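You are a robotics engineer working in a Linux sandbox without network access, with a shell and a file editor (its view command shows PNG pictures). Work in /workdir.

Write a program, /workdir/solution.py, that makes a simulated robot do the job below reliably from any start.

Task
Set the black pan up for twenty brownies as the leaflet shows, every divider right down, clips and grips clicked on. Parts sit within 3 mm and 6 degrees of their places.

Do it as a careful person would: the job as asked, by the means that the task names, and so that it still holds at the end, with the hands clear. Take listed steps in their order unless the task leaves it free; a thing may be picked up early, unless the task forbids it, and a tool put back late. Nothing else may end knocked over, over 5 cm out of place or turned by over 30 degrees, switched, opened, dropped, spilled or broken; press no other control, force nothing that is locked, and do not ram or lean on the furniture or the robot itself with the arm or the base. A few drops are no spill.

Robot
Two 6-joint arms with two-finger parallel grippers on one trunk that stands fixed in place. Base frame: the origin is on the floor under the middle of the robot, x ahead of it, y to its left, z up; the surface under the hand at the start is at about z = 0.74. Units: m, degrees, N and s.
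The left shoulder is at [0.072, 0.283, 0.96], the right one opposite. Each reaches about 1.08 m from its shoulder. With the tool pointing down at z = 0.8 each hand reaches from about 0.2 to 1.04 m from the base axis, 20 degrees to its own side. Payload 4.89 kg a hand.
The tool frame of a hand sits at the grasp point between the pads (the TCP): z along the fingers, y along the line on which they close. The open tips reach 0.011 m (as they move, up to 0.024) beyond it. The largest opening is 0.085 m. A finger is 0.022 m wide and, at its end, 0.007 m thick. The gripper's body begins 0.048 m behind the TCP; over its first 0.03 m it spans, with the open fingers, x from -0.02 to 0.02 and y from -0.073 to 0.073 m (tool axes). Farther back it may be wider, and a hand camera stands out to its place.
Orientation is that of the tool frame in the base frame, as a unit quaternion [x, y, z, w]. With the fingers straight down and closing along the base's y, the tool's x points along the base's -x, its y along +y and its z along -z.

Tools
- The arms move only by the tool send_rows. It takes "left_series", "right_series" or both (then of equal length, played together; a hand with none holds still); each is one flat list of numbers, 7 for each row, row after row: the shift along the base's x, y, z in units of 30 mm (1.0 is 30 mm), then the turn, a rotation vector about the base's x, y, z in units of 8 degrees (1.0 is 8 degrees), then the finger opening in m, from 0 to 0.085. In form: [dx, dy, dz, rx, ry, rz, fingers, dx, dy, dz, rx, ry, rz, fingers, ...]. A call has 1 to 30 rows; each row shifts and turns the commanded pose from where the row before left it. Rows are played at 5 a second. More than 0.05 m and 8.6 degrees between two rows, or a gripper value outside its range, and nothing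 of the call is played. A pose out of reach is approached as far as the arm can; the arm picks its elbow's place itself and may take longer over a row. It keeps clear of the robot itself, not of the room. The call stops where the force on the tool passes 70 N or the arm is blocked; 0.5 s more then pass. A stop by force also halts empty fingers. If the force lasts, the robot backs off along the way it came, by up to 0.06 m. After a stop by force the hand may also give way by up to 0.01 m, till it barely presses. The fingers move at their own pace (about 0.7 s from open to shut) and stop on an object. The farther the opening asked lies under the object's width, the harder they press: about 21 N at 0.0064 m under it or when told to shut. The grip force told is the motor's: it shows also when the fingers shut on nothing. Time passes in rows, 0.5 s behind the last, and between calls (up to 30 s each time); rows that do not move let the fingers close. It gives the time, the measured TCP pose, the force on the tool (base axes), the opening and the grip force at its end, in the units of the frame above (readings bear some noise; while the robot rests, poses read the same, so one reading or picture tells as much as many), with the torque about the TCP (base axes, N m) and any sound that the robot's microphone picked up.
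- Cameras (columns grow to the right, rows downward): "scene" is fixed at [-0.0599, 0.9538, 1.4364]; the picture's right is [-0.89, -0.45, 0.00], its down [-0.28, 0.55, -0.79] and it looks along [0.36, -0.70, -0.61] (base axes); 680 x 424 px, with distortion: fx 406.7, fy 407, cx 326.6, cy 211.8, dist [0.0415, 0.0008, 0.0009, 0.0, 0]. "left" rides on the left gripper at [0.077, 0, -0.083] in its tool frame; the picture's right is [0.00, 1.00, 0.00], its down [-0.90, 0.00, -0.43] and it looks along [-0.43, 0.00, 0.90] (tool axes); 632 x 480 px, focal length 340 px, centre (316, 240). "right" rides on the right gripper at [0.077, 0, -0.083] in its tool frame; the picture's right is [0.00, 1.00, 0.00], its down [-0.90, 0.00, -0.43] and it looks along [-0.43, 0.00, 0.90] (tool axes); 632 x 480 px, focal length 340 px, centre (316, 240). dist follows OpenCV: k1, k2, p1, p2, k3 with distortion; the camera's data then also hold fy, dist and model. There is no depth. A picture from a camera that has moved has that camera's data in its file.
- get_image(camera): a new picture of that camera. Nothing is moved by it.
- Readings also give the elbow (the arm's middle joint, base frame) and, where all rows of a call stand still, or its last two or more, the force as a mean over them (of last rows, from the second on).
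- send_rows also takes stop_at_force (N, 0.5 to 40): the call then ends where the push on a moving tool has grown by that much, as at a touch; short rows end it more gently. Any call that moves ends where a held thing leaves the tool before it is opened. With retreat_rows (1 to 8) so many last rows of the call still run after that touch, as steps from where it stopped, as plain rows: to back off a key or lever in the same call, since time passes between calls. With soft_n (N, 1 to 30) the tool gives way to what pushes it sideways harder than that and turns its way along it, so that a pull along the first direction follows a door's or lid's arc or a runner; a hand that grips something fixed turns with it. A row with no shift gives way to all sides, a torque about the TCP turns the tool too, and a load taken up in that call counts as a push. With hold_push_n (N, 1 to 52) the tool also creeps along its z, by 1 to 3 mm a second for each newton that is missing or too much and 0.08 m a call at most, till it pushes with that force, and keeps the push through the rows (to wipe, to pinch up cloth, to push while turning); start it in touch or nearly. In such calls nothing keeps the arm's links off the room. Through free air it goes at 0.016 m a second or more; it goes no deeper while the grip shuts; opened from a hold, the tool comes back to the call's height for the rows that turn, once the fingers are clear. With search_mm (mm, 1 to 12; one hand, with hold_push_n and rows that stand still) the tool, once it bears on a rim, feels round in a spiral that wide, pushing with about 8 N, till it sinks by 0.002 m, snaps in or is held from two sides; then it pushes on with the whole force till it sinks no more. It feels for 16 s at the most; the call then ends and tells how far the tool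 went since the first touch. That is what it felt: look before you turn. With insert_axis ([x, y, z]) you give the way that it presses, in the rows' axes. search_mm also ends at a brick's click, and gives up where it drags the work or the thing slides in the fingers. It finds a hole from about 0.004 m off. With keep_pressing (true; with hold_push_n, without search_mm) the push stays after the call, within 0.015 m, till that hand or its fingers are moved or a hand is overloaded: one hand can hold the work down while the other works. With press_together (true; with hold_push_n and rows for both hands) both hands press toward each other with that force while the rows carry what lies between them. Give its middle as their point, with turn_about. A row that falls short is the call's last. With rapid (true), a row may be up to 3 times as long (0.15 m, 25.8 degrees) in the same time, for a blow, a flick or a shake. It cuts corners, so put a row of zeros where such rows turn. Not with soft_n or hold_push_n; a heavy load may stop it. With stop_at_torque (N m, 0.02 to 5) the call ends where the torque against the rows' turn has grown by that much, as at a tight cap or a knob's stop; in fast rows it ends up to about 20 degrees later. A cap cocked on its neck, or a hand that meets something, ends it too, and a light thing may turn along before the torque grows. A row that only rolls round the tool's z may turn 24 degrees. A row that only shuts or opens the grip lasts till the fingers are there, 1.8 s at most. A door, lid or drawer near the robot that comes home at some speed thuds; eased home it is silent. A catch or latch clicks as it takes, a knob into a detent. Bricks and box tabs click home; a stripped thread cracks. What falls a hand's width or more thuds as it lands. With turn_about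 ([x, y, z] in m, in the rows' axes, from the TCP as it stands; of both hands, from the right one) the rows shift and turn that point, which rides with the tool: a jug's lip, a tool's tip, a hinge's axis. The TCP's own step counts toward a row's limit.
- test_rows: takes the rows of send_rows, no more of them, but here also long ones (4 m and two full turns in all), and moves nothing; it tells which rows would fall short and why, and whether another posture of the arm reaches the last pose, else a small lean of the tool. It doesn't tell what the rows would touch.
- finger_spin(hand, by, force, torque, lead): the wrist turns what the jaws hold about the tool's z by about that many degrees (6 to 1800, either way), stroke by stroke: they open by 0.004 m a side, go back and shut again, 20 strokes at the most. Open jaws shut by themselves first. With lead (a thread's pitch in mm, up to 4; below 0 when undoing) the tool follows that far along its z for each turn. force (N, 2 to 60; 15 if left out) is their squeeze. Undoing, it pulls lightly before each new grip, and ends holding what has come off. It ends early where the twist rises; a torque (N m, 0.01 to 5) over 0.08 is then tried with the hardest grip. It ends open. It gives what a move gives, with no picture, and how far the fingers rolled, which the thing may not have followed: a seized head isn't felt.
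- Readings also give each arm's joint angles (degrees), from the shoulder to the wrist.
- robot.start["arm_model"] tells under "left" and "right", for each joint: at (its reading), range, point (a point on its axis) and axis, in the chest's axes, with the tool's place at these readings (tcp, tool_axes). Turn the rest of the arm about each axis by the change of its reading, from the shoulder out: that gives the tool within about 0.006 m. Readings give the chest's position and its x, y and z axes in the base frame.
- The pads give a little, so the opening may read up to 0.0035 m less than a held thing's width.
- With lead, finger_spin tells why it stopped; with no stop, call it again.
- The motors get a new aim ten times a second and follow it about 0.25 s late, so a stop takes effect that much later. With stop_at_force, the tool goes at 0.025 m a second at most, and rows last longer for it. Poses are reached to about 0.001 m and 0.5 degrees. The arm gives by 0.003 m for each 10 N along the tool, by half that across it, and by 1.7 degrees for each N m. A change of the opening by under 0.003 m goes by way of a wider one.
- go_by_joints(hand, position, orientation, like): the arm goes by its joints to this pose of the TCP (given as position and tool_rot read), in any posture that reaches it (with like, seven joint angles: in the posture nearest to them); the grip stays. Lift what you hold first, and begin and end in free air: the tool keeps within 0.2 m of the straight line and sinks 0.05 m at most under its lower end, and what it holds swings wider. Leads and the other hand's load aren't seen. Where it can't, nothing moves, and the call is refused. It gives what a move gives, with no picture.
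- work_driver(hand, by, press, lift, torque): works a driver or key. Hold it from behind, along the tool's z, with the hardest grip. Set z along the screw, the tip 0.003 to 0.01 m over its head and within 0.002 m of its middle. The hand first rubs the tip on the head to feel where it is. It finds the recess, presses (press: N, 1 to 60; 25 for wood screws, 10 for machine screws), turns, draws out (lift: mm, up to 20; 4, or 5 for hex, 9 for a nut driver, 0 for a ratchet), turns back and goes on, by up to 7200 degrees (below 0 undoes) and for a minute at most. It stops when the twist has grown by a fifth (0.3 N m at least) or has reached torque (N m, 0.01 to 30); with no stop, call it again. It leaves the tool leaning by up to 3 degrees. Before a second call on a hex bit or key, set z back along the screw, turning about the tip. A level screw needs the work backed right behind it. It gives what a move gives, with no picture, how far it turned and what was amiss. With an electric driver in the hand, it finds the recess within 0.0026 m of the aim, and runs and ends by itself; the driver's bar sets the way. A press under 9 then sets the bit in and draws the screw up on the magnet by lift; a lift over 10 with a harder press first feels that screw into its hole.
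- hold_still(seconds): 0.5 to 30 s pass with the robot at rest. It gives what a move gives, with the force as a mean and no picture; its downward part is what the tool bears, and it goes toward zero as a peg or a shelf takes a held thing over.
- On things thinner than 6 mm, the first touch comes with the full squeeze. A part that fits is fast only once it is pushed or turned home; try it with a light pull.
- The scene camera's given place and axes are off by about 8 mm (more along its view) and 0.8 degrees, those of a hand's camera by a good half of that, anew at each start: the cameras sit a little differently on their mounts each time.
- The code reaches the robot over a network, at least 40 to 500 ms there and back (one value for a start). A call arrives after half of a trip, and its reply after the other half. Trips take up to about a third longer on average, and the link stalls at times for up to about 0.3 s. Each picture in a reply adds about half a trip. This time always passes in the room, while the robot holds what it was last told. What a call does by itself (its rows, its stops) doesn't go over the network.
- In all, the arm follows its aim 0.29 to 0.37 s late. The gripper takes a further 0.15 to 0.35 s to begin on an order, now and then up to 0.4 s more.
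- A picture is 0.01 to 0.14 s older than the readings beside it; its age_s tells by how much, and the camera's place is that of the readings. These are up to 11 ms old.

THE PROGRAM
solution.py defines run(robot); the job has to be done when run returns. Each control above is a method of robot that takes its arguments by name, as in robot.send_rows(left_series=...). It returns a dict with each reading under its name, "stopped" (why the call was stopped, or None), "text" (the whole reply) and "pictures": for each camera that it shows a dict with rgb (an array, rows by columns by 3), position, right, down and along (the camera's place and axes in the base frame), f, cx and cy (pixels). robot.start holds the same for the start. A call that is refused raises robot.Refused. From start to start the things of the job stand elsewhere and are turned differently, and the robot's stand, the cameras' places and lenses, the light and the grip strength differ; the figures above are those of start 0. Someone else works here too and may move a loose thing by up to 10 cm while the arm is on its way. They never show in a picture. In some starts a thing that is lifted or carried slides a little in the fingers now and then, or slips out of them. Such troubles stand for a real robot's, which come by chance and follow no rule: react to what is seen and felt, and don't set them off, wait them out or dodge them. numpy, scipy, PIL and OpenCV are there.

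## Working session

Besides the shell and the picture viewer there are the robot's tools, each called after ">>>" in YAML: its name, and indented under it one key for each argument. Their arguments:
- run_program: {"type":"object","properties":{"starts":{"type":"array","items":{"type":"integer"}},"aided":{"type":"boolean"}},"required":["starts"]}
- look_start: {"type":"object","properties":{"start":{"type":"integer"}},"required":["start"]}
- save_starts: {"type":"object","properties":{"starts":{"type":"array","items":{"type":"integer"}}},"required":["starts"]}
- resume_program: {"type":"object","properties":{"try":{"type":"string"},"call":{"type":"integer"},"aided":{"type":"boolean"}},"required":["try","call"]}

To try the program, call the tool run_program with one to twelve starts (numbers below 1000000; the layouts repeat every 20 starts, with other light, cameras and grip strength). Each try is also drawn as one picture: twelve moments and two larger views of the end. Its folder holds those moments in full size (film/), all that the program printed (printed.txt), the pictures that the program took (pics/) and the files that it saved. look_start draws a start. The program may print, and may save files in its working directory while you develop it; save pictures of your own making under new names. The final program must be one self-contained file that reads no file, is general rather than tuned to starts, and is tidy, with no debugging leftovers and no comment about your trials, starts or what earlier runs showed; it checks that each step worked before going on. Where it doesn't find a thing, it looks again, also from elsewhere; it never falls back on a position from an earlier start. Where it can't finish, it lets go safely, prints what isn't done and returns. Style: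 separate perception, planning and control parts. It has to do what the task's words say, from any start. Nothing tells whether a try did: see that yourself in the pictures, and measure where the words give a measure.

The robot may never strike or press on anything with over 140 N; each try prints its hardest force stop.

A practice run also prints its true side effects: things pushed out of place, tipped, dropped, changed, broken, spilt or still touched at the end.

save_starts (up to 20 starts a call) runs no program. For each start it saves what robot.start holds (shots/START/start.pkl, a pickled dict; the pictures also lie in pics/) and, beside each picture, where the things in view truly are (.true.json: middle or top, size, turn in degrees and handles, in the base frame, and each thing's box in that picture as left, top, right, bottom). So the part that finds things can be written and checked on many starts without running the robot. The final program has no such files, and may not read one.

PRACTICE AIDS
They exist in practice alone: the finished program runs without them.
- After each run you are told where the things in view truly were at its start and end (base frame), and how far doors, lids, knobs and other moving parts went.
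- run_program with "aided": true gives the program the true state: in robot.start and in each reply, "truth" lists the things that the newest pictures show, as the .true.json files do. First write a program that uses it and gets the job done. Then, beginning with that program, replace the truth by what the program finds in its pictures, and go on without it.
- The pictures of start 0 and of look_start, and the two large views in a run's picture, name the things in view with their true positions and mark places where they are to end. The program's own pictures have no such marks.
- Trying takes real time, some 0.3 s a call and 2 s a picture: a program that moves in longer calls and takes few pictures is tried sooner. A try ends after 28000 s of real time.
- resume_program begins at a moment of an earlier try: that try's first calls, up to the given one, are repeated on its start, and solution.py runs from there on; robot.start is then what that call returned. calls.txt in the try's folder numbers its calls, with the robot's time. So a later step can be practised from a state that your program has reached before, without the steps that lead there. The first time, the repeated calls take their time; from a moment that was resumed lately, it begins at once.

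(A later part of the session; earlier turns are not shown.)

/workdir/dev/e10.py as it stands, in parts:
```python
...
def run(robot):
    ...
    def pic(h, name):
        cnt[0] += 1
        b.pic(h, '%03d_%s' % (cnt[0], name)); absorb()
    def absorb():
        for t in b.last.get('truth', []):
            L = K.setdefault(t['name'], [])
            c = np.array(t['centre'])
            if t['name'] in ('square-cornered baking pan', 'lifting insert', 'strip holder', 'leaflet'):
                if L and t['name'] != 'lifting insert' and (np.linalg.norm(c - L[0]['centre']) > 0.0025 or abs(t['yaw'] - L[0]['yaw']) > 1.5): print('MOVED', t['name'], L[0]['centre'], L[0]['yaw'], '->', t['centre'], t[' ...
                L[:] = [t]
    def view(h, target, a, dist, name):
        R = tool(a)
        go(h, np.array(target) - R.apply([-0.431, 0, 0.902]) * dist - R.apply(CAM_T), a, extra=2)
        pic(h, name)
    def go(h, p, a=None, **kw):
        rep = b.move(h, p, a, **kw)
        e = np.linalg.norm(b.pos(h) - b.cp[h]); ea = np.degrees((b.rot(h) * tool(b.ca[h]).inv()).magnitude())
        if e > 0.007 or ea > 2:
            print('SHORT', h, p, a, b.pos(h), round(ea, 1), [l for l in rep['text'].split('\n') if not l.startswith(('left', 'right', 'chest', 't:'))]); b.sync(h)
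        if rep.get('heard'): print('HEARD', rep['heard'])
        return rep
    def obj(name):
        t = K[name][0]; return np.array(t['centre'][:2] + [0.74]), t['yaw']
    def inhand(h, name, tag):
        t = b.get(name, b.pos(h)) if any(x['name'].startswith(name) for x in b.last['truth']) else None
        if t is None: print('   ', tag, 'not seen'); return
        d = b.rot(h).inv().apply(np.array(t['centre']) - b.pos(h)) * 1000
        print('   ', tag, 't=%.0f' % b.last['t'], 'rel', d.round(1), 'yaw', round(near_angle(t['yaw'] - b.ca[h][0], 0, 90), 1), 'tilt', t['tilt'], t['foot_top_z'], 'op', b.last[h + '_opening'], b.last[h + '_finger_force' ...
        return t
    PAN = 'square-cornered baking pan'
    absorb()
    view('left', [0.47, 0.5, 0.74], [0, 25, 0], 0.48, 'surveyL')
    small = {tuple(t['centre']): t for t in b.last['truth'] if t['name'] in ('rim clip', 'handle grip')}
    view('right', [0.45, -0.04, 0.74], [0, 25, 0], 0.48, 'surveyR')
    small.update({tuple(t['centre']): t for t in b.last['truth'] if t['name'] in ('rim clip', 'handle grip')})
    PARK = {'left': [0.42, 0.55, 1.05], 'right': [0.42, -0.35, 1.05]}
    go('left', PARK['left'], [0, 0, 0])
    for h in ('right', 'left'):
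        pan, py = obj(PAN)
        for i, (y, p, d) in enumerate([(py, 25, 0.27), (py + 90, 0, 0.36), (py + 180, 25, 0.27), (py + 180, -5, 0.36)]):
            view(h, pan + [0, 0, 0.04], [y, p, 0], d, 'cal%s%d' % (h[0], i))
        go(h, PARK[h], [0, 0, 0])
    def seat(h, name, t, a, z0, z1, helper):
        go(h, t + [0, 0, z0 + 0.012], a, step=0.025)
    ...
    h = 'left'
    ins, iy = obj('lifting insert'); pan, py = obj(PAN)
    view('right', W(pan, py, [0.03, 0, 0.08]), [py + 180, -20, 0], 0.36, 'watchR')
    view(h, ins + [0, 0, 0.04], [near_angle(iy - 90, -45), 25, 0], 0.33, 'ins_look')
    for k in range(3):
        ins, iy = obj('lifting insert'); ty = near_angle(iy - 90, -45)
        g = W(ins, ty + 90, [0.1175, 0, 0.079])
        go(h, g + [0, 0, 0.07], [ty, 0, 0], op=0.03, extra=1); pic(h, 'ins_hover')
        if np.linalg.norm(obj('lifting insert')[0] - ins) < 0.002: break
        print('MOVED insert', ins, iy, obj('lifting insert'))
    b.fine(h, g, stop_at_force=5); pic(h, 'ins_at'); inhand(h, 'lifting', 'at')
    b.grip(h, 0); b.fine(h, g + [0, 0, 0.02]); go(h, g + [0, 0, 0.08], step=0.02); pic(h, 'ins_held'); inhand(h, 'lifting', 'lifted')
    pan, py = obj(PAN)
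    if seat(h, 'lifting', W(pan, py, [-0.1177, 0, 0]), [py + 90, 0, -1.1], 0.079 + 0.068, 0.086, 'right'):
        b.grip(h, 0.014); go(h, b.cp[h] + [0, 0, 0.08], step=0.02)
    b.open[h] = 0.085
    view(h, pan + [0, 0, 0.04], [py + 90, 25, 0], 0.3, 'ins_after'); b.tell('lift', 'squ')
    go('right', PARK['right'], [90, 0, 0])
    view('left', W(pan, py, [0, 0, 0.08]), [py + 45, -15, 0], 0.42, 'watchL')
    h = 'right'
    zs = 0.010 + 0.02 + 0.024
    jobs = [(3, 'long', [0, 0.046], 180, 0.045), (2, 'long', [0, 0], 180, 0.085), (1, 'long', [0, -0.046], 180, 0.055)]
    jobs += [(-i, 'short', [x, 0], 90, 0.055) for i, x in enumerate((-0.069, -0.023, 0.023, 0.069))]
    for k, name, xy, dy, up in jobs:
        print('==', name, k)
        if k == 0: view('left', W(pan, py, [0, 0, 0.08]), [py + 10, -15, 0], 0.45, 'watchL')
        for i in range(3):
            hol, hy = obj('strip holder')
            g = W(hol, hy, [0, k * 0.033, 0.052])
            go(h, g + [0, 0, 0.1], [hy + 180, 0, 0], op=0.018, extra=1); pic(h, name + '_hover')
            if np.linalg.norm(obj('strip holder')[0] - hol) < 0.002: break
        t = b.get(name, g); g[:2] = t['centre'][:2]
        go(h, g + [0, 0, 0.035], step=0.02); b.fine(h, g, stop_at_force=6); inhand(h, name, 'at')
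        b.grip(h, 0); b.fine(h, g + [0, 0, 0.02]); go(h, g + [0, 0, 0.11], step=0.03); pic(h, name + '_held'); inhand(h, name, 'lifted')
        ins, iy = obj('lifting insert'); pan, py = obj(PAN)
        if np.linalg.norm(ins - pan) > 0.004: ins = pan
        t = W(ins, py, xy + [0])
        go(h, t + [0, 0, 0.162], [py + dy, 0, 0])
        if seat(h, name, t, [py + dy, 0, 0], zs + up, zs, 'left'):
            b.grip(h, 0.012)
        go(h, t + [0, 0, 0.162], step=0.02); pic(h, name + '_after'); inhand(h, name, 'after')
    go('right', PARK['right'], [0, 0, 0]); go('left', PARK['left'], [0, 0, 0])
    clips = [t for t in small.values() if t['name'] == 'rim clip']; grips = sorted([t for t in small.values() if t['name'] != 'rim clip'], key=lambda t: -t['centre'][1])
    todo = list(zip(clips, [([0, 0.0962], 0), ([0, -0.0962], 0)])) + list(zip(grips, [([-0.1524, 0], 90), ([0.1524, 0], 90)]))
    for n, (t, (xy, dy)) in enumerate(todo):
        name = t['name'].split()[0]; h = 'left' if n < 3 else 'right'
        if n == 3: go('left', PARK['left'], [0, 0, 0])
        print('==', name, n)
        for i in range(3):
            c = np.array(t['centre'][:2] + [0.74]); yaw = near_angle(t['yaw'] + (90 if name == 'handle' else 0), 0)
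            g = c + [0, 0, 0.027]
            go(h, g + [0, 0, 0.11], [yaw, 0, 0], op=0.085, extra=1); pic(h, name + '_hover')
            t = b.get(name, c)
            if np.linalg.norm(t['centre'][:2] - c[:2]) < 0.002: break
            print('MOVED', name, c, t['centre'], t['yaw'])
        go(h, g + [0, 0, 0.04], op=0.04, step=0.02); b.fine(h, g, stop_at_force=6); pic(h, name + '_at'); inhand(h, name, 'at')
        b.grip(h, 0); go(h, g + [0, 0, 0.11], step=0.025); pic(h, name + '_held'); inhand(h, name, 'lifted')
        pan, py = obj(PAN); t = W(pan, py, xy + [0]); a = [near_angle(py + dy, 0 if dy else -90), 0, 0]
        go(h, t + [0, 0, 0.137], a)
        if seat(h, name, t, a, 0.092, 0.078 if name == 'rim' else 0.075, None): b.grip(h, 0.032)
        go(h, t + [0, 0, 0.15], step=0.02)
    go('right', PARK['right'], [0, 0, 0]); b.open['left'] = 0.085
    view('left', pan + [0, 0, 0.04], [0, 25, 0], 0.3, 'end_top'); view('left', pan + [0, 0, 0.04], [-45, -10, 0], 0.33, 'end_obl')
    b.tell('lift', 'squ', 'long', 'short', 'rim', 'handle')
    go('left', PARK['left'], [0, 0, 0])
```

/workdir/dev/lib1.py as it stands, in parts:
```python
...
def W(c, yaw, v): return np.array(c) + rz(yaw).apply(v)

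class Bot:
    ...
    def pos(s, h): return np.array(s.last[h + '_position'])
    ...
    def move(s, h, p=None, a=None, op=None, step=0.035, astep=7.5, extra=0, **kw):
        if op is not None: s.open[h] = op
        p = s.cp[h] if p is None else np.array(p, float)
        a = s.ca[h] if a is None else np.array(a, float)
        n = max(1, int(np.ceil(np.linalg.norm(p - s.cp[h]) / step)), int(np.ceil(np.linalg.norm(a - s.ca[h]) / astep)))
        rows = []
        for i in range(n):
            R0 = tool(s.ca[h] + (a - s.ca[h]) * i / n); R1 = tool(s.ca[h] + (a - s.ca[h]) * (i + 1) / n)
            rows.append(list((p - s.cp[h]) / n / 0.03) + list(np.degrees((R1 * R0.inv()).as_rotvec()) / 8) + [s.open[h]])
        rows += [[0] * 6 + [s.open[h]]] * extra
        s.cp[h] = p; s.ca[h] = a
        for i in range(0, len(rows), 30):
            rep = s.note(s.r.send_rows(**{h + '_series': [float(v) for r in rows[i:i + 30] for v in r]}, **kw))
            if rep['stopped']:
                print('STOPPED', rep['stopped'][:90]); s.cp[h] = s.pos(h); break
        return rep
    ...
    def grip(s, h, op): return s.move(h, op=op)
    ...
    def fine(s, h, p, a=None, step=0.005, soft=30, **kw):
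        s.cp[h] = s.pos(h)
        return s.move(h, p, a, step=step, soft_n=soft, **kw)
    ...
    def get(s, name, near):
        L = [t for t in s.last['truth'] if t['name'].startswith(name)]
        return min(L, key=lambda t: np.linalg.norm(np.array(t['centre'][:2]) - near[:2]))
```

```bash
cd /workdir; for s in 1 2; do echo START $s; grep -v "^STOPPED\|truth" runs/011_start$s/printed.txt | cut -c1-200 | head -64; done; ls -la --time-style=full-iso runs/011_start1/printed.txt runs/011_start2/printed.txt
```

```text
START 1
    at t=56 rel [   0.9 -117.1   39.1] yaw 0.0 tilt 0 [0.74, 0.82] op 0.0299 0.0 F [-0.7, -1.0, 0.4] T [-0.03, -0.02, 0.0]
    lifted t=60 rel [   0.8 -116.9   41.1] yaw 0.0 tilt 1 [0.814, 0.899] op 0.0029 36.0 F [-0.4, 0.1, -2.5] T [-0.19, -0.32, 0.0]
    hover t=66 rel [   0.9 -117.8   40.7] yaw 0.0 tilt 0 [0.808, 0.888] op 0.0028 36.8 F [0.8, -0.2, -3.4] T [0.32, -0.01, 0.0]
    down dz=50.6 dxy [-0.3  0.1] [-0.9, -0.4, -1.8] [0.31, -0.05, 0.04] None
== long 3
    at t=85 rel [-0.4 -1.  24.1] yaw 0.0 tilt 0 [0.748, 0.788] op 0.0186 0.0 F [-0.1, 0.1, 0.4] T [0.01, 0.0, 0.01]
    lifted t=89 rel [-0.1  0.2 24.2] yaw 0.0 tilt 0 [0.86, 0.901] op 0.0021 34.8 F [0.5, -0.8, -0.4] T [-0.01, -0.02, 0.01]
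    hover t=95 rel [-0.2  0.3 24.1] yaw 0.0 tilt 0 [0.793, 0.835] op 0.0021 34.4 F [-0.4, 0.1, 0.1] T [-0.02, 0.04, 0.0]
    down dz=-0.2 dxy [-0.2  0.1] [0.8, -0.2, 2.2] [-0.07, -0.03, -0.01] None
    after t=102 rel [  0.4  -1.3 132.3] yaw 0.0 tilt 0 [0.75, 0.79] op 0.0121 0.1 F [-0.3, 0.2, -0.1] T [0.01, -0.03, -0.03]
== long 2
    at t=109 rel [-0.2  0.6 24.8] yaw 0.0 tilt 0 [0.748, 0.788] op 0.0178 0.1 F [-0.1, 0.5, 1.0] T [-0.01, 0.03, 0.02]
    lifted t=113 rel [ 1.   0.5 24.9] yaw 0.0 tilt 0 [0.857, 0.897] op 0.0021 34.3 F [-0.5, 0.3, 0.3] T [-0.01, 0.0, 0.01]
    hover t=119 rel [ 0.4 -0.5 24.9] yaw 0.0 tilt 0 [0.834, 0.875] op 0.0021 34.3 F [0.4, 0.1, -0.2] T [0.0, 0.02, -0.01]
    down dz=0.3 dxy [0.3 0.7] [0.5, 0.8, 0.7] [0.11, -0.04, 0.01] None
    after t=128 rel [ -1.3  -0.1 134.1] yaw 0.0 tilt 0 [0.75, 0.79] op 0.0121 0.1 F [0.6, 0.3, -0.7] T [-0.01, 0.01, -0.02]
== long 1
    at t=135 rel [ 0.5  0.8 24.5] yaw 0.0 tilt 0 [0.748, 0.788] op 0.018 0.2 F [0.9, 1.1, 0.8] T [0.03, 0.01, -0.01]
    lifted t=139 rel [ 1.1  0.  24.7] yaw 0.0 tilt 0 [0.857, 0.897] op 0.002 34.8 F [-0.1, 0.3, -0.2] T [0.02, -0.01, 0.01]
    hover t=144 rel [ 0.2  0.4 24.7] yaw 0.0 tilt 0 [0.804, 0.844] op 0.002 34.8 F [-1.1, 0.6, -0.8] T [-0.04, 0.0, 0.0]
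    down dz=0.5 dxy [-0.1 -0.2] [0.2, 0.0, 2.2] [0.03, 0.0, 0.01] None
    after t=152 rel [  1.3  -1.1 132.2] yaw 0.0 tilt 0 [0.75, 0.79] op 0.012 0.1 F [0.4, 0.7, -0.1] T [-0.01, -0.01, 0.02]
== short 0
    at t=161 rel [ 0.2 -0.8 23.7] yaw 0.0 tilt 0 [0.748, 0.788] op 0.018 0.1 F [1.0, 0.4, -0.1] T [-0.01, 0.0, 0.03]
    lifted t=165 rel [-0.6 -0.2 26.2] yaw 0.0 tilt 0 [0.855, 0.896] op 0.002 34.4 F [1.0, 0.3, 0.4] T [0.03, -0.03, 0.0]
    hover t=171 rel [-0.6 -0.4 26.7] yaw 0.0 tilt 0 [0.802, 0.843] op 0.002 34.4 F [0.5, -0.4, -0.6] T [0.0, -0.01, -0.01]
    down dz=19.8 dxy [-0.1  0.5] [0.1, -0.2, 0.9] [0.02, 0.01, -0.01] None
    after t=177 rel [  1.6  -1.2 130.5] yaw 0.0 tilt 0 [0.75, 0.79] op 0.0121 0.1 F [-0.3, -0.2, -0.1] T [0.01, 0.01, -0.02]
== short -1
    at t=184 rel [-0.1 -0.2 24.7] yaw 0.0 tilt 0 [0.748, 0.788] op 0.0178 0.0 F [-0.7, 1.3, -0.5] T [0.01, -0.01, -0.02]
    lifted t=189 rel [-0.8  0.3 25.2] yaw 0.0 tilt 0 [0.856, 0.897] op 0.0022 34.2 F [-0.6, 0.4, -0.1] T [-0.02, 0.0, -0.03]
    hover t=194 rel [-0.   0.4 24.4] yaw 0.0 tilt 1 [0.803, 0.844] op 0.0022 34.6 F [0.3, -0.2, -0.8] T [-0.02, -0.01, -0.01]
    down dz=19.9 dxy [0.2 0.6] [-0.2, -0.1, 0.9] [0.04, 0.03, 0.03] None
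    after t=200 rel [  2.4  -0.8 132. ] yaw 0.0 tilt 0 [0.75, 0.79] op 0.0119 0.1 F [0.2, 0.1, 0.5] T [0.01, 0.0, 0.03]
== short -2
    at t=207 rel [ 1.   0.4 24. ] yaw 0.0 tilt 0 [0.748, 0.788] op 0.0178 0.0 F [-0.7, 0.5, 0.4] T [0.04, -0.05, 0.02]
    lifted t=212 rel [ 0.8 -0.3 23.6] yaw -1.0 tilt 0 [0.86, 0.9] op 0.0021 34.3 F [-0.4, -0.2, -0.1] T [-0.02, -0.03, -0.01]
    hover t=218 rel [ 0.9  0.  23.8] yaw -1.0 tilt 1 [0.806, 0.846] op 0.0021 34.7 F [0.8, 0.0, -1.3] T [-0.06, -0.01, 0.02]
    down dz=20.0 dxy [0.  1.1] [-0.6, 0.3, 1.2] [-0.03, 0.01, 0.03] None
    after t=224 rel [  3.4   1.9 131.6] yaw 0.0 tilt 0 [0.75, 0.79] op 0.0119 0.1 F [0.3, 0.2, -0.2] T [0.0, 0.0, -0.03]
== short -3
    at t=231 rel [ 0.7 -0.3 24.1] yaw 0.0 tilt 0 [0.748, 0.788] op 0.0179 0.1 F [0.4, 0.5, -0.6] T [0.01, 0.02, -0.06]
    lifted t=235 rel [ 0.6 -0.4 24. ] yaw 0.0 tilt 1 [0.856, 0.896] op 0.0021 34.6 F [0.0, -0.3, 0.2] T [0.01, 0.0, -0.01]
    hover t=240 rel [ 0.7 -0.  24.1] yaw -1.0 tilt 1 [0.805, 0.845] op 0.0021 34.0 F [0.5, 0.0, 0.4] T [-0.02, 0.02, -0.01]
    down dz=19.9 dxy [-0.2  0. ] [0.5, 0.1, 0.7] [-0.03, -0.05, 0.03] None
    after t=247 rel [  0.5  -2.  132.2] yaw 0.0 tilt 2 [0.75, 0.79] op 0.012 0.0 F [1.0, -0.1, -0.4] T [0.01, 0.01, 0.02]
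== rim 0
    at t=261 rel [ 0.2 -1.1 19. ] yaw 0.0 tilt 0 [0.74, 0.756] op 0.0401 0.1 F [-0.4, 0.2, -0.5] T [0.0, -0.01, 0.0]
    lifted t=264 rel [ 0.2 -0.4 19.7] yaw 0.0 tilt 0 [0.851, 0.867] op 0.0198 40.8 F [-0.8, 0.2, -0.3] T [0.06, 0.0, 0.01]
    hover t=270 rel [ 0.4 -0.4 19.6] yaw 0.0 tilt 0 [0.805, 0.821] op 0.0198 40.5 F [0.6, -0.3, 0.3] T [0.04, 0.0, 0.01]
    down dz=0.4 dxy [-0.2 -0.7] [-0.1, -0.8, -0.5] [-0.06, 0.08, 0.0] snap
== rim 1
    at t=282 rel [ 0.4 -0.1 20. ] yaw 0.0 tilt 0 [0.74, 0.756] op 0.0399 0.0 F [0.4, -0.4, -1.1] T [0.03, -0.02, -0.02]
    lifted t=285 rel [ 0.3  0.1 19.7] yaw 0.0 tilt 0 [0.848, 0.864] op 0.0197 40.5 F [0.5, 0.9, -0.7] T [-0.01, 0.01, -0.02]
    hover t=290 rel [-0.4  0.6 19.8] yaw 1.0 tilt 0 [0.804, 0.82] op 0.0197 41.0 F [-0.5, -0.2, -0.8] T [-0.03, -0.02, -0.01]
    down dz=1.1 dxy [-0.1 -0.1] [0.2, -0.1, -1.8] [0.0, -0.12, 0.03] snap
== handle 2
SHORT left [0.286 0.324 0.807] None [0.2876 0.3237 0.8289] 0.6 []
    at t=300 rel [ 0.9 -1.9 79.9] yaw -0.3 tilt 0 [0.74, 0.758] op 0.0396 0.1 F [-0.5, -0.9, -0.2] T [0.01, 0.01, 0.02]
SHORT left [0.286 0.324 0.877] None [0.2892 0.3237 0.9404] 0.0 []
    lifted t=303 rel [  1.4  -4.2 191.4] yaw -0.3 tilt 0 [0.74, 0.758] op 0.0001 33.3 F [-0.3, -0.7, 1.0] T [-0.03, -0.03, -0.01]
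    hover t=308 rel [190.3 -16.6  83. ] yaw 33.0 tilt 0 [0.74, 0.758] op 0.0001 33.5 F [0.8, 0.1, 0.6] T [0.04, 0.03, 0.01]
LOST handle
== handle 3
START 2
    at t=53 rel [ 62.9 -73.   38.4] yaw 0.0 tilt 0 [0.74, 0.82] op 0.0296 0.0 F [-0.3, 0.9, 1.1] T [0.02, -0.01, -0.02]
    lifted t=58 rel [ 62.9 -73.  118.9] yaw 0.0 tilt 0 [0.74, 0.82] op 0.0002 18.3 F [-0.7, -0.1, 0.5] T [-0.02, 0.0, 0.01]
    hover t=63 rel [ 92.5 275.2 101.5] yaw -5.0 tilt 0 [0.74, 0.82] op 0.0002 18.3 F [-0.2, -0.4, 0.7] T [0.01, 0.04, -0.01]
LOST lifting
== long 3
    at t=78 rel [ 0.3 -0.9 23. ] yaw 0.0 tilt 0 [0.748, 0.788] op 0.0177 0.0 F [0.3, -0.3, -0.3] T [-0.04, 0.02, -0.02]
    lifted t=82 rel [-0.3  0.2 22.5] yaw 0.0 tilt 0 [0.859, 0.899] op 0.0021 17.0 F [-0.6, 0.1, -1.1] T [-0.01, 0.02, -0.02]
    hover t=88 rel [-0.5 -0.4 23.2] yaw 0.0 tilt 0 [0.796, 0.836] op 0.0021 17.6 F [0.1, -0.5, 0.6] T [-0.01, -0.01, -0.02]
    down dz=-4.1 dxy [-0.1 -0.5] [0.2, -0.6, 0.7] [-0.01, -0.01, -0.04] None
    after t=95 rel [ -1.    0.4 134.7] yaw 0.0 tilt 0 [0.747, 0.787] op 0.012 0.0 F [0.8, 1.3, 0.1] T [0.02, -0.03, 0.06]
== long 2
    at t=102 rel [ 0.3 -0.1 23.3] yaw 0.0 tilt 0 [0.748, 0.788] op 0.0181 0.1 F [1.1, -0.5, -0.2] T [-0.03, 0.02, 0.0]
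    lifted t=107 rel [-0.2  0.2 23.6] yaw 0.0 tilt 0 [0.858, 0.898] op 0.0018 16.7 F [-0.2, 0.2, -0.7] T [-0.02, -0.01, 0.01]
    hover t=112 rel [ 0.3  0.3 23.3] yaw 0.0 tilt 0 [0.836, 0.876] op 0.0018 16.7 F [0.5, -0.6, -1.0] T [-0.02, -0.02, -0.01]
    down dz=-3.8 dxy [-0.1  0.8] [2.2, 0.4, 0.2] [0.0, -0.01, 0.01] None
    after t=122 rel [ -0.4  -1.4 134.7] yaw 0.0 tilt 0 [0.747, 0.787] op 0.0118 0.0 F [0.0, -0.5, -1.6] T [0.03, 0.01, -0.02]
== long 1
    at t=128 rel [ 0.3 -0.6 24.5] yaw 0.0 tilt 0 [0.748, 0.788] op 0.0183 0.0 F [-0.5, -0.3, -0.9] T [0.02, -0.01, 0.03]
    lifted t=133 rel [ 0.   0.5 24.3] yaw 0.0 tilt 0 [0.859, 0.899] op 0.0017 16.6 F [-0.2, -0.6, -0.1] T [0.01, -0.05, 0.02]
    hover t=138 rel [ 1.  -0.6 24.7] yaw 0.0 tilt 0 [0.804, 0.845] op 0.0017 17.2 F [-0.8, 0.3, -0.5] T [-0.01, -0.04, 0.03]
    down dz=-2.6 dxy [-0.3  0.1] [0.0, 0.8, 0.2] [0.1, 0.0, -0.01] None
    after t=146 rel [  0.    0.1 134.4] yaw 0.0 tilt 0 [0.747, 0.787] op 0.0122 0.1 F [-0.4, 0.0, -1.1] T [0.04, -0.02, -0.01]
== short 0
    at t=155 rel [-0.1  0.2 23.7] yaw 0.0 tilt 0 [0.748, 0.788] op 0.018 0.1 F [0.2, -0.3, 0.5] T [-0.02, 0.01, 0.02]
    lifted t=160 rel [ 0.4  0.3 23.3] yaw 0.0 tilt 0 [0.858, 0.898] op 0.002 17.2 F [0.4, 0.9, -1.2] T [-0.02, -0.03, 0.01]
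    hover t=166 rel [ 0.6 -0.3 23.4] yaw 0.0 tilt 0 [0.806, 0.846] op 0.002 16.3 F [-0.4, -0.6, -1.0] T [-0.01, 0.02, -0.03]
    down dz=16.9 dxy [-0.  -0.2] [0.6, 0.4, 0.5] [-0.01, 0.02, 0.0] None
    after t=172 rel [ -0.2   0.4 135.7] yaw 1.0 tilt 2 [0.747, 0.787] op 0.0117 0.0 F [-0.7, -0.9, 0.7] T [0.02, 0.01, -0.03]
== short -1
    at t=179 rel [ 1.2  0.2 24.6] yaw 0.0 tilt 0 [0.748, 0.788] op 0.0178 0.0 F [-0.3, 0.2, 0.2] T [0.04, -0.01, 0.02]
    lifted t=184 rel [ 1.9  0.5 24.3] yaw 0.0 tilt 0 [0.856, 0.896] op 0.0018 17.1 F [0.0, -0.1, -1.3] T [0.0, 0.01, 0.0]
    hover t=189 rel [ 1.   0.1 25. ] yaw 0.0 tilt 0 [0.804, 0.844] op 0.0018 16.9 F [-0.2, -0.1, 0.4] T [-0.01, 0.0, 0.03]
    down dz=16.9 dxy [0.3 0.3] [0.3, 0.7, 1.9] [0.0, 0.0, 0.0] None
    after t=196 rel [  1.3   0.9 136.3] yaw 1.0 tilt 0 [0.747, 0.787] op 0.0121 0.1 F [-0.1, 0.4, -0.5] T [0.0, 0.01, 0.02]
== short -2
    at t=203 rel [-0.5  0.4 23.7] yaw 0.0 tilt 0 [0.748, 0.788] op 0.018 0.0 F [-0.9, -0.3, 0.0] T [-0.03, 0.06, -0.01]
    lifted t=207 rel [-1.2 -0.2 23.6] yaw 0.0 tilt 0 [0.858, 0.898] op 0.0018 16.6 F [0.3, -0.3, -0.6] T [0.01, -0.04, -0.03]
    hover t=213 rel [-0.8  0.4 23.3] yaw 0.0 tilt 0 [0.806, 0.846] op 0.0018 17.3 F [0.1, -0.5, -0.5] T [0.04, -0.02, -0.01]
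    down dz=16.7 dxy [0.2 0.4] [-0.4, 0.1, 1.5] [-0.02, 0.01, -0.01] None
    after t=219 rel [ -0.1  -0.4 134.4] yaw 1.0 tilt 0 [0.747, 0.787] op 0.0121 0.1 F [-0.3, -1.1, -0.2] T [0.0, 0.0, -0.01]
== short -3
    at t=226 rel [-0.1  1.1 23.8] yaw 0.0 tilt 0 [0.748, 0.788] op 0.0181 0.1 F [1.2, -0.5, -0.2] T [0.02, 0.0, -0.01]
    lifted t=230 rel [-0.8  0.6 23.7] yaw 0.0 tilt 0 [0.859, 0.899] op 0.0019 16.7 F [-1.0, 1.1, -1.1] T [-0.01, -0.01, 0.0]
    hover t=236 rel [ 0.1 -0.5 23.4] yaw 1.0 tilt 0 [0.806, 0.846] op 0.0019 16.9 F [0.0, -0.2, -0.2] T [0.01, -0.01, 0.02]
    down dz=16.8 dxy [0.3 0.4] [0.6, 0.1, 2.4] [-0.01, -0.01, 0.0] None
    after t=242 rel [  0.5   0.8 134. ] yaw 0.0 tilt 0 [0.747, 0.787] op 0.0122 0.0 F [-0.5, -0.2, -0.1] T [0.01, -0.02, 0.0]
== rim 0
    at t=256 rel [ 0.3 -0.1 19.3] yaw 0.0 tilt 0 [0.74, 0.756] op 0.0399 0.0 F [0.1, 0.6, 0.2] T [0.01, 0.02, -0.02]
    lifted t=260 rel [-0.2  0.3 19.5] yaw -1.0 tilt 0 [0.85, 0.866] op 0.0201 22.5 F [-0.3, 0.4, -0.1] T [0.02, 0.03, 0.0]
    hover t=266 rel [ 0.4  0.3 19.3] yaw 0.0 tilt 0 [0.805, 0.821] op 0.0201 23.0 F [0.5, 1.0, 0.0] T [0.01, 0.04, -0.01]
    down dz=0.4 dxy [-0.5 -0. ] [-1.1, -1.0, -1.5] [-0.05, -0.05, -0.01] snap
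== rim 1
    at t=278 rel [ 0.  -0.6 18.6] yaw 0.0 tilt 0 [0.74, 0.756] op 0.0402 0.2 F [-0.8, 0.6, -0.1] T [0.02, 0.03, -0.02]
    lifted t=281 rel [-1.2 -0.4 18.8] yaw 0.0 tilt 0 [0.85, 0.866] op 0.0201 22.5 F [-0.6, -0.1, -0.5] T [0.02, 0.0, -0.02]
    hover t=287 rel [-0.6  0.1 18.7] yaw 1.0 tilt 0 [0.805, 0.821] op 0.0201 22.9 F [1.2, -0.2, 0.2] T [0.05, 0.0, 0.0]
    down dz=-0.4 dxy [-0.1  1.4] [0.1, 3.4, -1.6] [-0.02, -0.1, 0.05] snap
== handle 2
SHORT left [0.29  0.354 0.807] None [0.2904 0.3527 0.8356] 0.6 []
    at t=301 rel [-1.3  1.1 85.9] yaw -0.3 tilt 0 [0.74, 0.758] op 0.0403 0.0 F [0.0, 0.6, 0.3] T [-0.02, -0.02, 0.02]
SHORT left [0.29  0.354 0.877] None [0.2901 0.3524 0.9434] 0.1 []
    lifted t=304 rel [ -1.8   2.2 194.4] yaw -0.3 tilt 0 [0.74, 0.758] op 0.0001 15.2 F [0.4, 0.0, -0.3] T [-0.03, 0.0, 0.0]
    hover t=310 rel [194.7  35.4  83.5] yaw -11.0 tilt 0 [0.74, 0.758] op 0.0001 16.3 F [0.3, -0.7, -0.2] T [-0.02, 0.0, -0.02]
LOST handle
== handle 3
-rw-r--r-- 1 agent agent 8745 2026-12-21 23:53:37.988979489 +0000 runs/011_start1/printed.txt
-rw-r--r-- 1 agent agent 8423 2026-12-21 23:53:39.132994462 +0000 runs/011_start2/printed.txt
```

View /workdir/runs/011_start2/film.png

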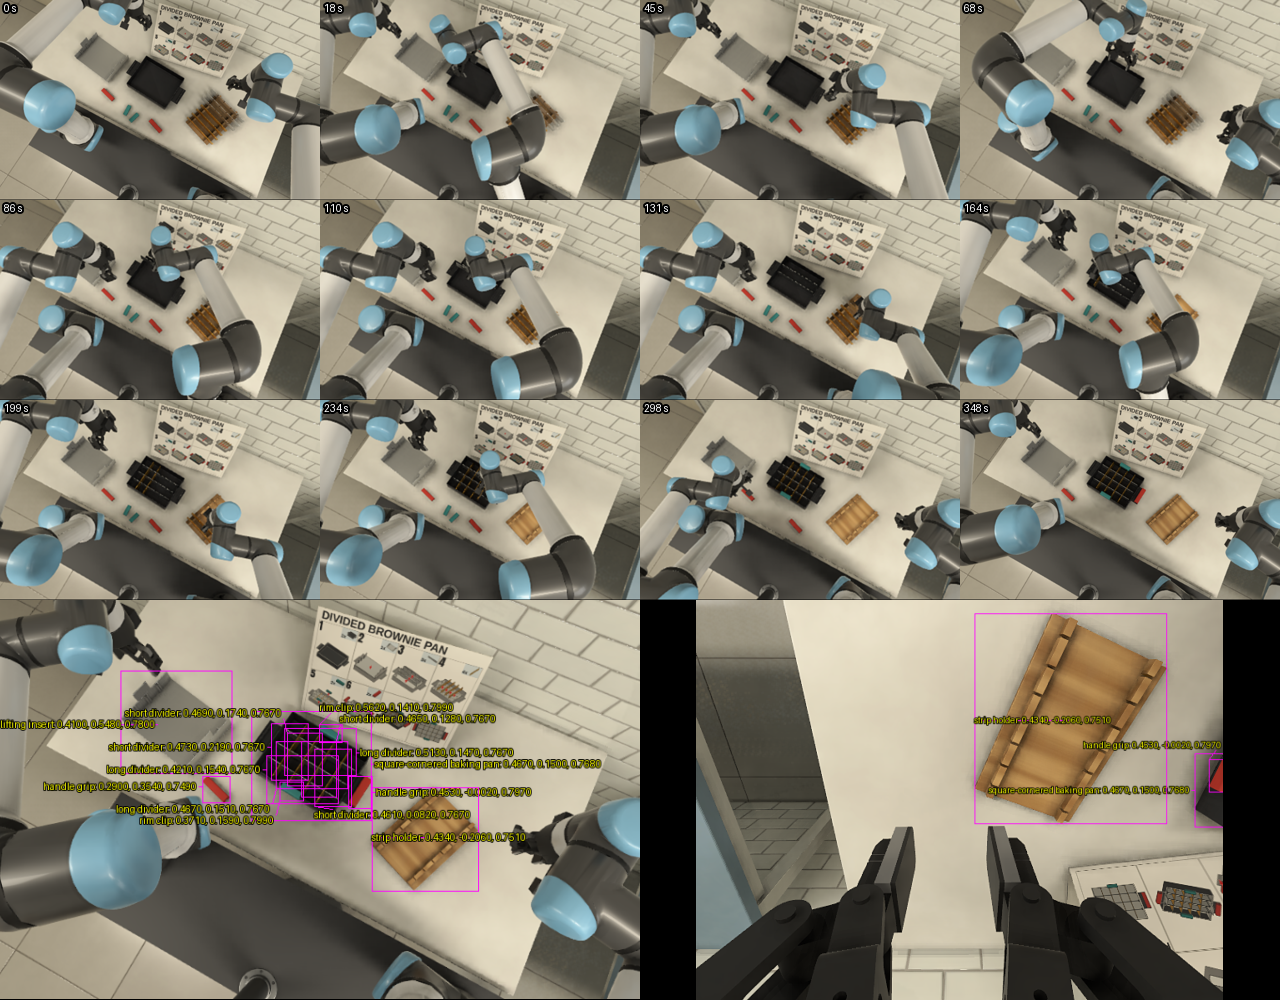

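```bash
cd /workdir; python3 - <<'EOF'
s=open('dev/e10.py').read()
s=s.replace("""        if np.linalg.norm(obj('lifting insert')[0] - ins) < 0.002: break
        print('MOVED insert', ins, iy, obj('lifting insert'))
    b.fine(h, g, stop_at_force=5); pic(h, 'ins_at'); inhand(h, 'lifting', 'at')
""","""        if np.linalg.norm(obj('lifting insert')[0] - ins) < 0.002:
            b.fine(h, g, stop_at_force=5); pic(h, 'ins_at'); inhand(h, 'lifting', 'at')
            if np.linalg.norm(obj('lifting insert')[0] - ins) < 0.002: break
            go(h, g + [0, 0, 0.07])
        print('MOVED insert', ins, iy, obj('lifting insert'))
        view(h, ins + [0, 0, 0.04], [ty, 25, 0], 0.33, 'ins_look')
""")
s=s.replace("""        t = b.get(name, g); g[:2] = t['centre'][:2]
""","""        t = b.get(name, g); g[:2] = t['centre'][:2]; off = 0.023 * (name == 'short'); g = W(g, hy, [off, 0, 0])
""")
s=s.replace("t = W(ins, py, xy + [0])\n","t = W(ins, py, [xy[0], xy[1] - off, 0])\n")
s=s.replace("b.fine(h, g, stop_at_force=6); inhand(h, name, 'at')\n        b.grip(h, 0); b.fine(h, g + [0, 0, 0.02]);","b.fine(h, g, stop_at_force=6); pic(h, name + '_at'); inhand(h, name, 'at')\n        b.grip(h, 0); b.fine(h, g + [0, 0, 0.02]);")
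s=s.replace("""h = 'left' if n < 3 else 'right'
        if n == 3: go('left', PARK['left'], [0, 0, 0])
""","""h = 'left' if t['centre'][1] < 0.03 else 'right'
        o = 'left' if h == 'right' else 'right'; go(o, PARK[o], [0, 0, 0])
""")
s=s.replace("""            if np.linalg.norm(t['centre'][:2] - c[:2]) < 0.002: break
            print('MOVED', name, c, t['centre'], t['yaw'])
        go(h, g + [0, 0, 0.04], op=0.04, step=0.02); b.fine(h, g, stop_at_force=6); pic(h, name + '_at'); inhand(h, name, 'at')
""","""            if np.linalg.norm(t['centre'][:2] - c[:2]) < 0.002:
                go(h, g + [0, 0, 0.04], op=0.04, step=0.02); b.fine(h, g, stop_at_force=6); pic(h, name + '_at'); inhand(h, name, 'at')
                t = b.get(name, c)
                if np.linalg.norm(t['centre'][:2] - c[:2]) < 0.002: break
                go(h, g + [0, 0, 0.11])
            print('MOVED', name, c, t['centre'], t['yaw'])
""")
s=s.replace("""    absorb()
    view('left', [0.47""","""    absorb()
    for d in ([0.286, 0.324, 0.77], [0.5, 0.2, 0.8]):
        rep = robot.test_rows(left_series=list((np.array(d) - b.pos('left')) / 0.03) + [0, 0, 0, 0.04]); print('TEST', {k: v for k, v in rep.items() if k != 'truth'})
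    view('left', [0.47""")
s=s.replace("go('right', PARK['right'], [0, 0, 0]); b.open['left'] = 0.085","go('right', PARK['right'], [0, 0, 0]); b.open['left'] = 0.085")
s=s.replace("PARK = {'left': [0.42, 0.55, 1.05], 'right': [0.42, -0.35, 1.05]}","PARK = {'left': [0.42, 0.62, 1.05], 'right': [0.42, -0.42, 1.05]}")
open('dev/e10.py','w').write(s)
l=open('dev/lib1.py').read()
l=l.replace("print('STOPPED', rep['stopped'][:90]); s.cp[h] = s.pos(h); break","print('STOPPED', rep['stopped'][:200] if 'as much as was asked' not in rep['stopped'] else 'touch', rep.get('heard'), s.pos(h)); s.cp[h] = s.pos(h); break")
open('dev/lib1.py','w').write(l)
EOF
cat dev/lib1.py dev/e10.py > solution.py; du -sh runs/011_start1; df -h /workdir | tail -1
```

```text
122M	runs/011_start1
/dev/vda        252G  2.0G   80G   3% /
```

>>> run_program:
  starts: [3,4,5,6,7,8,9,10,11,12,13,14]
  aided: true

```text
start 3: the program ran to its end; ended at 365 s after 246 calls; force stops 0; side effects: none; picture: runs/012_start3/film.png
truly, at the start (base frame, m): square-cornered baking pan middle [0.543, 0.161, 0.768], turned -89.0 degrees; lifting insert middle [0.505, 0.515, 0.78], turned 34.0 degrees; long divider middle [0.426, -0.18, 0.768], turned -71.0 degrees; long divider middle [0.457, -0.169, 0.768], turned -71.0 degrees; long divider middle [0.488, -0.159, 0.768], turned -71.0 degrees; short divider middle [0.301, -0.222, 0.768], turned -71.0 degrees; short divider middle [0.332, -0.211, 0.768], turned -71.0 degrees; short divider middle [0.363, -0.201, 0.768], turned -71.0 degrees; short divider middle [0.395, -0.19, 0.768], turned -71.0 degrees; rim clip middle [0.399, 0.113, 0.748], turned 57.0 degrees; handle grip middle [0.318, 0.319, 0.749], turned 88.0 degrees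; rim clip middle [0.28, 0.165, 0.748], turned -81.0 degrees; handle grip middle [0.354, -0.008, 0.749], turned -79.0 degrees; strip holder middle [0.395, -0.19, 0.751], turned -71.0 degrees; leaflet middle [0.803, 0.126, 0.873], turned -90.0 degrees
truly, at the end (base frame, m): square-cornered baking pan middle [0.578, 0.005, 0.768], turned -66.0 degrees; lifting insert middle [0.477, 0.252, 0.78], turned 55.0 degrees; long divider middle [0.535, -0.014, 0.767], turned -66.0 degrees; long divider middle [0.556, -0.004, 0.748], turned -66.0 degrees; long divider middle [0.62, 0.023, 0.767], turned -66.0 degrees; short divider middle [0.607, -0.058, 0.769], turned -156.0 degrees; short divider middle [0.587, -0.016, 0.769], turned -156.0 degrees; short divider middle [0.568, 0.025, 0.769], turned -156.0 degrees; short divider middle [0.55, 0.068, 0.769], turned -156.0 degrees; rim clip middle [0.665, 0.044, 0.799], turned -66.0 degrees; handle grip middle [0.307, 0.295, 0.749], turned 58.0 degrees; rim clip middle [0.49, -0.034, 0.799], turned -66.0 degrees; handle grip middle [0.64, -0.134, 0.797], turned -66.0 degrees; strip holder middle [0.395, -0.19, 0.751], turned -71.0 degrees
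nap [ 0.49   -0.034   0.8217]
    down dz=3.7 dxy [-0.1  0.1] [-0.3, -1.4, -0.6] [0.16, -0.09, -0.01] snap
== handle 2
SHORT right [0.318 0.319 0.877] [-2.0, 0, 0] [0.3353 0.2847 0.8792] 6.3 []
MOVED handle [0.318 0.319 0.74 ] [0.307, 0.295, 0.749] 58.0
SHORT right [0.307 0.295 0.877] [-32.0, 0, 0] [0.3356 0.2844 0.8793] 23.7 []
SHORT right [0.307 0.295 0.807] None [0.3356 0.2844 0.8794] 0.0 []
    at t=318 rel [ 29.8   6.9 129.3] yaw -23.7 tilt 0 [0.74, 0.758] op 0.0403 0.0 F [0.0, 0.6, -0.7] T [-0.03, 0.0, 0.0]
SHORT right [0.307 0.295 0.877] None [0.3346 0.284  0.988 ] 0.0 []
    lifted t=321 rel [ 28.5   7.9 239. ] yaw -23.7 tilt 0 [0.74, 0.758] op 0.0 18.1 F [0.2, 0.1, -0.1] T [0.0, -0.01, 0.01]
    hover t=326 rel [209.8 -73.9  81.4] yaw -13.0 tilt 0 [0.74, 0.758] op 0.0 18.2 F [-0.7, -0.2, -0.8] T [0.02, -0.02, 0.0]
LOST handle
== handle 3
    at t=341 rel [ 0.3  0.1 18.3] yaw 0.0 tilt 0 [0.74, 0.758] op 0.0406 0.0 F [-0.6, -0.6, -0.9] T [-0.01, 0.0, -0.03]
    lifted t=344 rel [-0.3  0.1 18.6] yaw 0.0 tilt 0 [0.85, 0.868] op 0.0219 26.7 F [0.4, 0.0, -0.2] T [0.03, -0.02, 0.01]
    hover t=350 rel [-0.1  0.5 18.4] yaw 0.0 tilt 0 [0.805, 0.823] op 0.0219 26.5 F [0.6, -0.1, -1.0] T [0.01, -0.01, 0.0]
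STOPPED touch snap [ 0.6396 -0.1346  0.8159]
    down dz=0.9 dxy [-0.4 -0.4] [-0.4, -1.8, 0.0] [-0.03, -0.05, 0.02] snap
   truth square-cornered baking pan [0.578, 0.005, 0.768] [0.327, 0.195, 0.057] -66.0 0 [0.74, 0.797]
   truth lifting insert [0.477, 0.252, 0.78] [0.238, 0.186, 0.08] 55.0 0 [0.74, 0.82]
   truth long divider [0.535, -0.014, 0.767] [0.23, 0.002, 0.04] -66.0 1 [0.747, 0.787]
   truth long divider [0.556, -0.004, 0.748] [0.23, 0.002, 0.04] -66.0 90 [0.747, 0.749]
   truth long divider [0.62, 0.023, 0.767] [0.23, 0.002, 0.04] -66.0 1 [0.747, 0.787]
   truth short divider [0.607, -0.058, 0.769] [0.184, 0.002, 0.04] -156.0 1 [0.747, 0.791]
   truth short divider [0.587, -0.016, 0.769] [0.184, 0.002, 0.04] -156.0 1 [0.747, 0.791]
   truth short divider [0.568, 0.025, 0.769] [0.184, 0.002, 0.04] -156.0 1 [0.747, 0.791]
   truth short divider [0.55, 0.068, 0.769] [0.184, 0.002, 0.04] -156.0 1 [0.747, 0.791]
   truth rim clip [0.665, 0.044, 0.799] [0.058, 0.02, 0.016] -66.0 0 [0.791, 0.807]
   truth handle grip [0.307, 0.295, 0.749] [0.022, 0.084, 0.018] 58.0 0 [0.74, 0.758]
   truth rim clip [0.49, -0.034, 0.799] [0.058, 0.02, 0.016] -66.0 0 [0.791, 0.807]
   truth handle grip [0.64, -0.134, 0.797] [0.022, 0.084, 0.018] -66.0 0 [0.788, 0.806]

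start 4: the program ran to its end; ended at 432 s after 249 calls; force stops 0; side effects: none; picture: runs/012_start4/film.png
truly, at the start (base frame, m): square-cornered baking pan middle [0.59, 0.146, 0.768], turned -95.0 degrees; lifting insert middle [0.577, 0.445, 0.78], turned 173.0 degrees; long divider middle [0.588, -0.231, 0.768], turned -102.0 degrees; long divider middle [0.621, -0.238, 0.768], turned -102.0 degrees; long divider middle [0.653, -0.245, 0.768], turned -102.0 degrees; short divider middle [0.459, -0.202, 0.768], turned -102.0 degrees; short divider middle [0.492, -0.209, 0.768], turned -102.0 degrees; short divider middle [0.524, -0.216, 0.768], turned -102.0 degrees; short divider middle [0.556, -0.224, 0.768], turned -102.0 degrees; rim clip middle [0.368, 0.081, 0.748], turned -2.0 degrees; handle grip middle [0.348, 0.307, 0.749], turned -86.0 degrees; rim clip middle [0.422, -0.005, 0.748], turned -112.0 degrees; handle grip middle [0.355, -0.078, 0.749], turned 10.0 degrees; strip holder middle [0.556, -0.224, 0.751], turned -102.0 degrees; leaflet middle [0.848, 0.118, 0.873], turned -90.0 degrees
truly, at the end (base frame, m): square-cornered baking pan middle [0.59, 0.146, 0.768], turned -95.0 degrees; lifting insert middle [0.59, 0.147, 0.787], turned -95.0 degrees; long divider middle [0.544, 0.151, 0.77], turned -95.0 degrees; long divider middle [0.59, 0.147, 0.77], turned -95.0 degrees; long divider middle [0.635, 0.143, 0.77], turned -95.0 degrees; short divider middle [0.583, 0.078, 0.77], turned 175.0 degrees; short divider middle [0.587, 0.123, 0.77], turned 175.0 degrees; short divider middle [0.591, 0.17, 0.77], turned 175.0 degrees; short divider middle [0.596, 0.216, 0.77], turned 175.0 degrees; rim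 clip middle [0.685, 0.137, 0.799], turned -95.0 degrees; handle grip middle [0.604, 0.298, 0.797], turned -95.0 degrees; rim clip middle [0.494, 0.155, 0.8], turned 85.0 degrees; handle grip middle [0.576, -0.006, 0.797], turned 85.0 degrees; strip holder middle [0.556, -0.223, 0.751], turned -102.0 degrees
4, 0.0] T [0.0, -0.02, 0.03]
    lifted t=346 rel [-0.3 -0.5 19.1] yaw 0.0 tilt 0 [0.849, 0.866] op 0.0199 36.9 F [0.1, 0.3, -0.1] T [0.02, 0.0, 0.02]
    hover t=354 rel [ 0.3  0.2 19.9] yaw 0.0 tilt 0 [0.804, 0.82] op 0.0199 36.8 F [0.1, 0.1, -0.1] T [-0.01, 0.05, -0.01]
STOPPED touch None [0.4944 0.1543 0.8231]
    down dz=5.1 dxy [ 0.2 -0.1] [-0.5, 0.1, 0.5] [0.0, 0.0, -0.03] None
== handle 2
    at t=375 rel [-0.2  1.1 16.8] yaw 0.0 tilt 0 [0.74, 0.758] op 0.04 0.1 F [0.1, 0.2, 0.3] T [0.01, 0.0, 0.02]
    lifted t=379 rel [-0.3 -0.2 16.9] yaw 0.0 tilt 0 [0.85, 0.868] op 0.0219 36.6 F [0.9, -0.2, -1.2] T [0.0, 0.02, -0.03]
    hover t=384 rel [-0.5  0.4 16.5] yaw 0.0 tilt 0 [0.806, 0.824] op 0.0219 36.4 F [0.1, 0.3, 0.1] T [-0.03, 0.01, 0.0]
STOPPED touch snap [0.6036 0.298  0.8143]
    down dz=-0.7 dxy [0.3 0.2] [-0.2, 1.6, -1.5] [0.02, -0.04, 0.02] snap
== handle 3
    at t=406 rel [ 0.1 -0.6 18.1] yaw 0.0 tilt 0 [0.74, 0.758] op 0.0404 0.1 F [-0.1, 0.1, -0.7] T [-0.01, 0.0, -0.02]
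    lifted t=410 rel [-0.2  0.4 18.2] yaw 0.0 tilt 0 [0.851, 0.869] op 0.0221 36.7 F [-0.1, -0.3, -0.5] T [0.02, -0.01, -0.03]
    hover t=416 rel [ 0.3 -0.2 18.4] yaw 0.0 tilt 0 [0.805, 0.823] op 0.0221 36.8 F [-0.4, 0.3, -0.9] T [-0.01, -0.01, -0.03]
STOPPED touch snap [ 0.5758 -0.006   0.8158]
    down dz=0.8 dxy [-0.9 -0.2] [-1.6, 0.4, 0.9] [-0.07, 0.05, 0.0] snap
   truth square-cornered baking pan [0.59, 0.146, 0.768] [0.327, 0.195, 0.057] -95.0 0 [0.74, 0.797]
   truth lifting insert [0.59, 0.147, 0.787] [0.238, 0.186, 0.08] -95.0 0 [0.747, 0.827]
   truth long divider [0.544, 0.151, 0.77] [0.23, 0.002, 0.04] -95.0 0 [0.75, 0.79]
   truth long divider [0.59, 0.147, 0.77] [0.23, 0.002, 0.04] -95.0 0 [0.75, 0.79]
   truth long divider [0.635, 0.143, 0.77] [0.23, 0.002, 0.04] -95.0 0 [0.75, 0.79]
   truth short divider [0.583, 0.078, 0.77] [0.184, 0.002, 0.04] 175.0 0 [0.75, 0.79]
   truth short divider [0.587, 0.123, 0.77] [0.184, 0.002, 0.04] 175.0 0 [0.75, 0.79]
   truth short divider [0.591, 0.17, 0.77] [0.184, 0.002, 0.04] 175.0 1 [0.75, 0.79]
   truth short divider [0.596, 0.216, 0.77] [0.184, 0.002, 0.04] 175.0 0 [0.75, 0.79]
   truth rim clip [0.685, 0.137, 0.799] [0.058, 0.02, 0.016] -95.0 0 [0.791, 0.807]
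   truth handle grip [0.604, 0.298, 0.797] [0.022, 0.084, 0.018] -95.0 0 [0.788, 0.806]
   truth rim clip [0.494, 0.155, 0.8] [0.058, 0.02, 0.016] 85.0 0 [0.792, 0.808]
   truth handle grip [0.576, -0.006, 0.797] [0.022, 0.084, 0.018] 85.0 0 [0.788, 0.806]

start 5: the program ran to its end; ended at 370 s after 247 calls; force stops 0; side effects: none; picture: runs/012_start5/film.png
truly, at the start (base frame, m): square-cornered baking pan middle [0.446, 0.125, 0.768], turned -93.0 degrees; lifting insert middle [0.449, 0.552, 0.78], turned 104.0 degrees; long divider middle [0.362, -0.202, 0.768], turned -88.0 degrees; long divider middle [0.395, -0.2, 0.768], turned -88.0 degrees; long divider middle [0.428, -0.199, 0.768], turned -88.0 degrees; short divider middle [0.263, -0.206, 0.768], turned -88.0 degrees; short divider middle [0.296, -0.204, 0.768], turned -88.0 degrees; short divider middle [0.329, -0.203, 0.768], turned -88.0 degrees; rim clip middle [0.283, 0.193, 0.748], turned -77.0 degrees; handle grip middle [0.371, 0.378, 0.749], turned -101.0 degrees; rim clip middle [0.274, 0.077, 0.748], turned -139.0 degrees; handle grip middle [0.266, -0.06, 0.749], turned -100.0 degrees; leaflet middle [0.744, 0.053, 0.873], turned -95.0 degrees; strip holder middle [0.329, -0.203, 0.751], turned -88.0 degrees
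truly, at the end (base frame, m): square-cornered baking pan middle [0.446, 0.125, 0.768], turned -93.0 degrees; lifting insert middle [0.442, 0.127, 0.811], turned 87.0 degrees; long divider middle [0.396, 0.129, 0.8], turned -96.0 degrees; long divider middle [0.456, 0.126, 0.797], turned -89.0 degrees; long divider middle [0.499, 0.123, 0.81], turned -89.0 degrees; short divider middle [0.454, 0.104, 0.824], turned 176.0 degrees; short divider middle [0.454, 0.151, 0.826], turned 177.0 degrees; short divider middle [0.452, 0.196, 0.813], turned 176.0 degrees; handle grip middle [0.454, 0.277, 0.799], turned -93.0 degrees; rim clip middle [0.35, 0.131, 0.8], turned 87.0 degrees; handle grip middle [0.437, -0.027, 0.799], turned -93.0 degrees; strip holder middle [0.328, -0.203, 0.751], turned -88.0 degrees
4 20. ] yaw 0.0 tilt 0 [0.74, 0.756] op 0.0399 0.1 F [-0.6, 0.6, -0.4] T [0.02, -0.02, -0.02]
    lifted t=297 rel [-0.3  0.1 19.7] yaw 0.0 tilt 0 [0.848, 0.865] op 0.0199 32.0 F [0.6, -0.3, -0.6] T [0.03, 0.0, 0.03]
    hover t=304 rel [-0.2  0.3 21.2] yaw 0.0 tilt 0 [0.804, 0.82] op 0.0199 31.5 F [-0.4, 0.2, -0.4] T [-0.02, 0.03, 0.01]
STOPPED touch None [0.3497 0.1298 0.8236]
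    down dz=5.6 dxy [-0.2 -0.2] [-1.0, -0.5, 0.0] [0.04, -0.01, 0.03] None
== handle 2
    at t=319 rel [ 0.1 -0.8 18.5] yaw 0.0 tilt 0 [0.74, 0.758] op 0.0406 0.1 F [0.1, 0.2, -0.1] T [-0.02, 0.01, 0.0]
    lifted t=323 rel [-0.2  0.4 18.1] yaw 0.0 tilt 0 [0.85, 0.868] op 0.0222 31.8 F [-0.3, 0.9, -0.6] T [-0.01, 0.01, 0.0]
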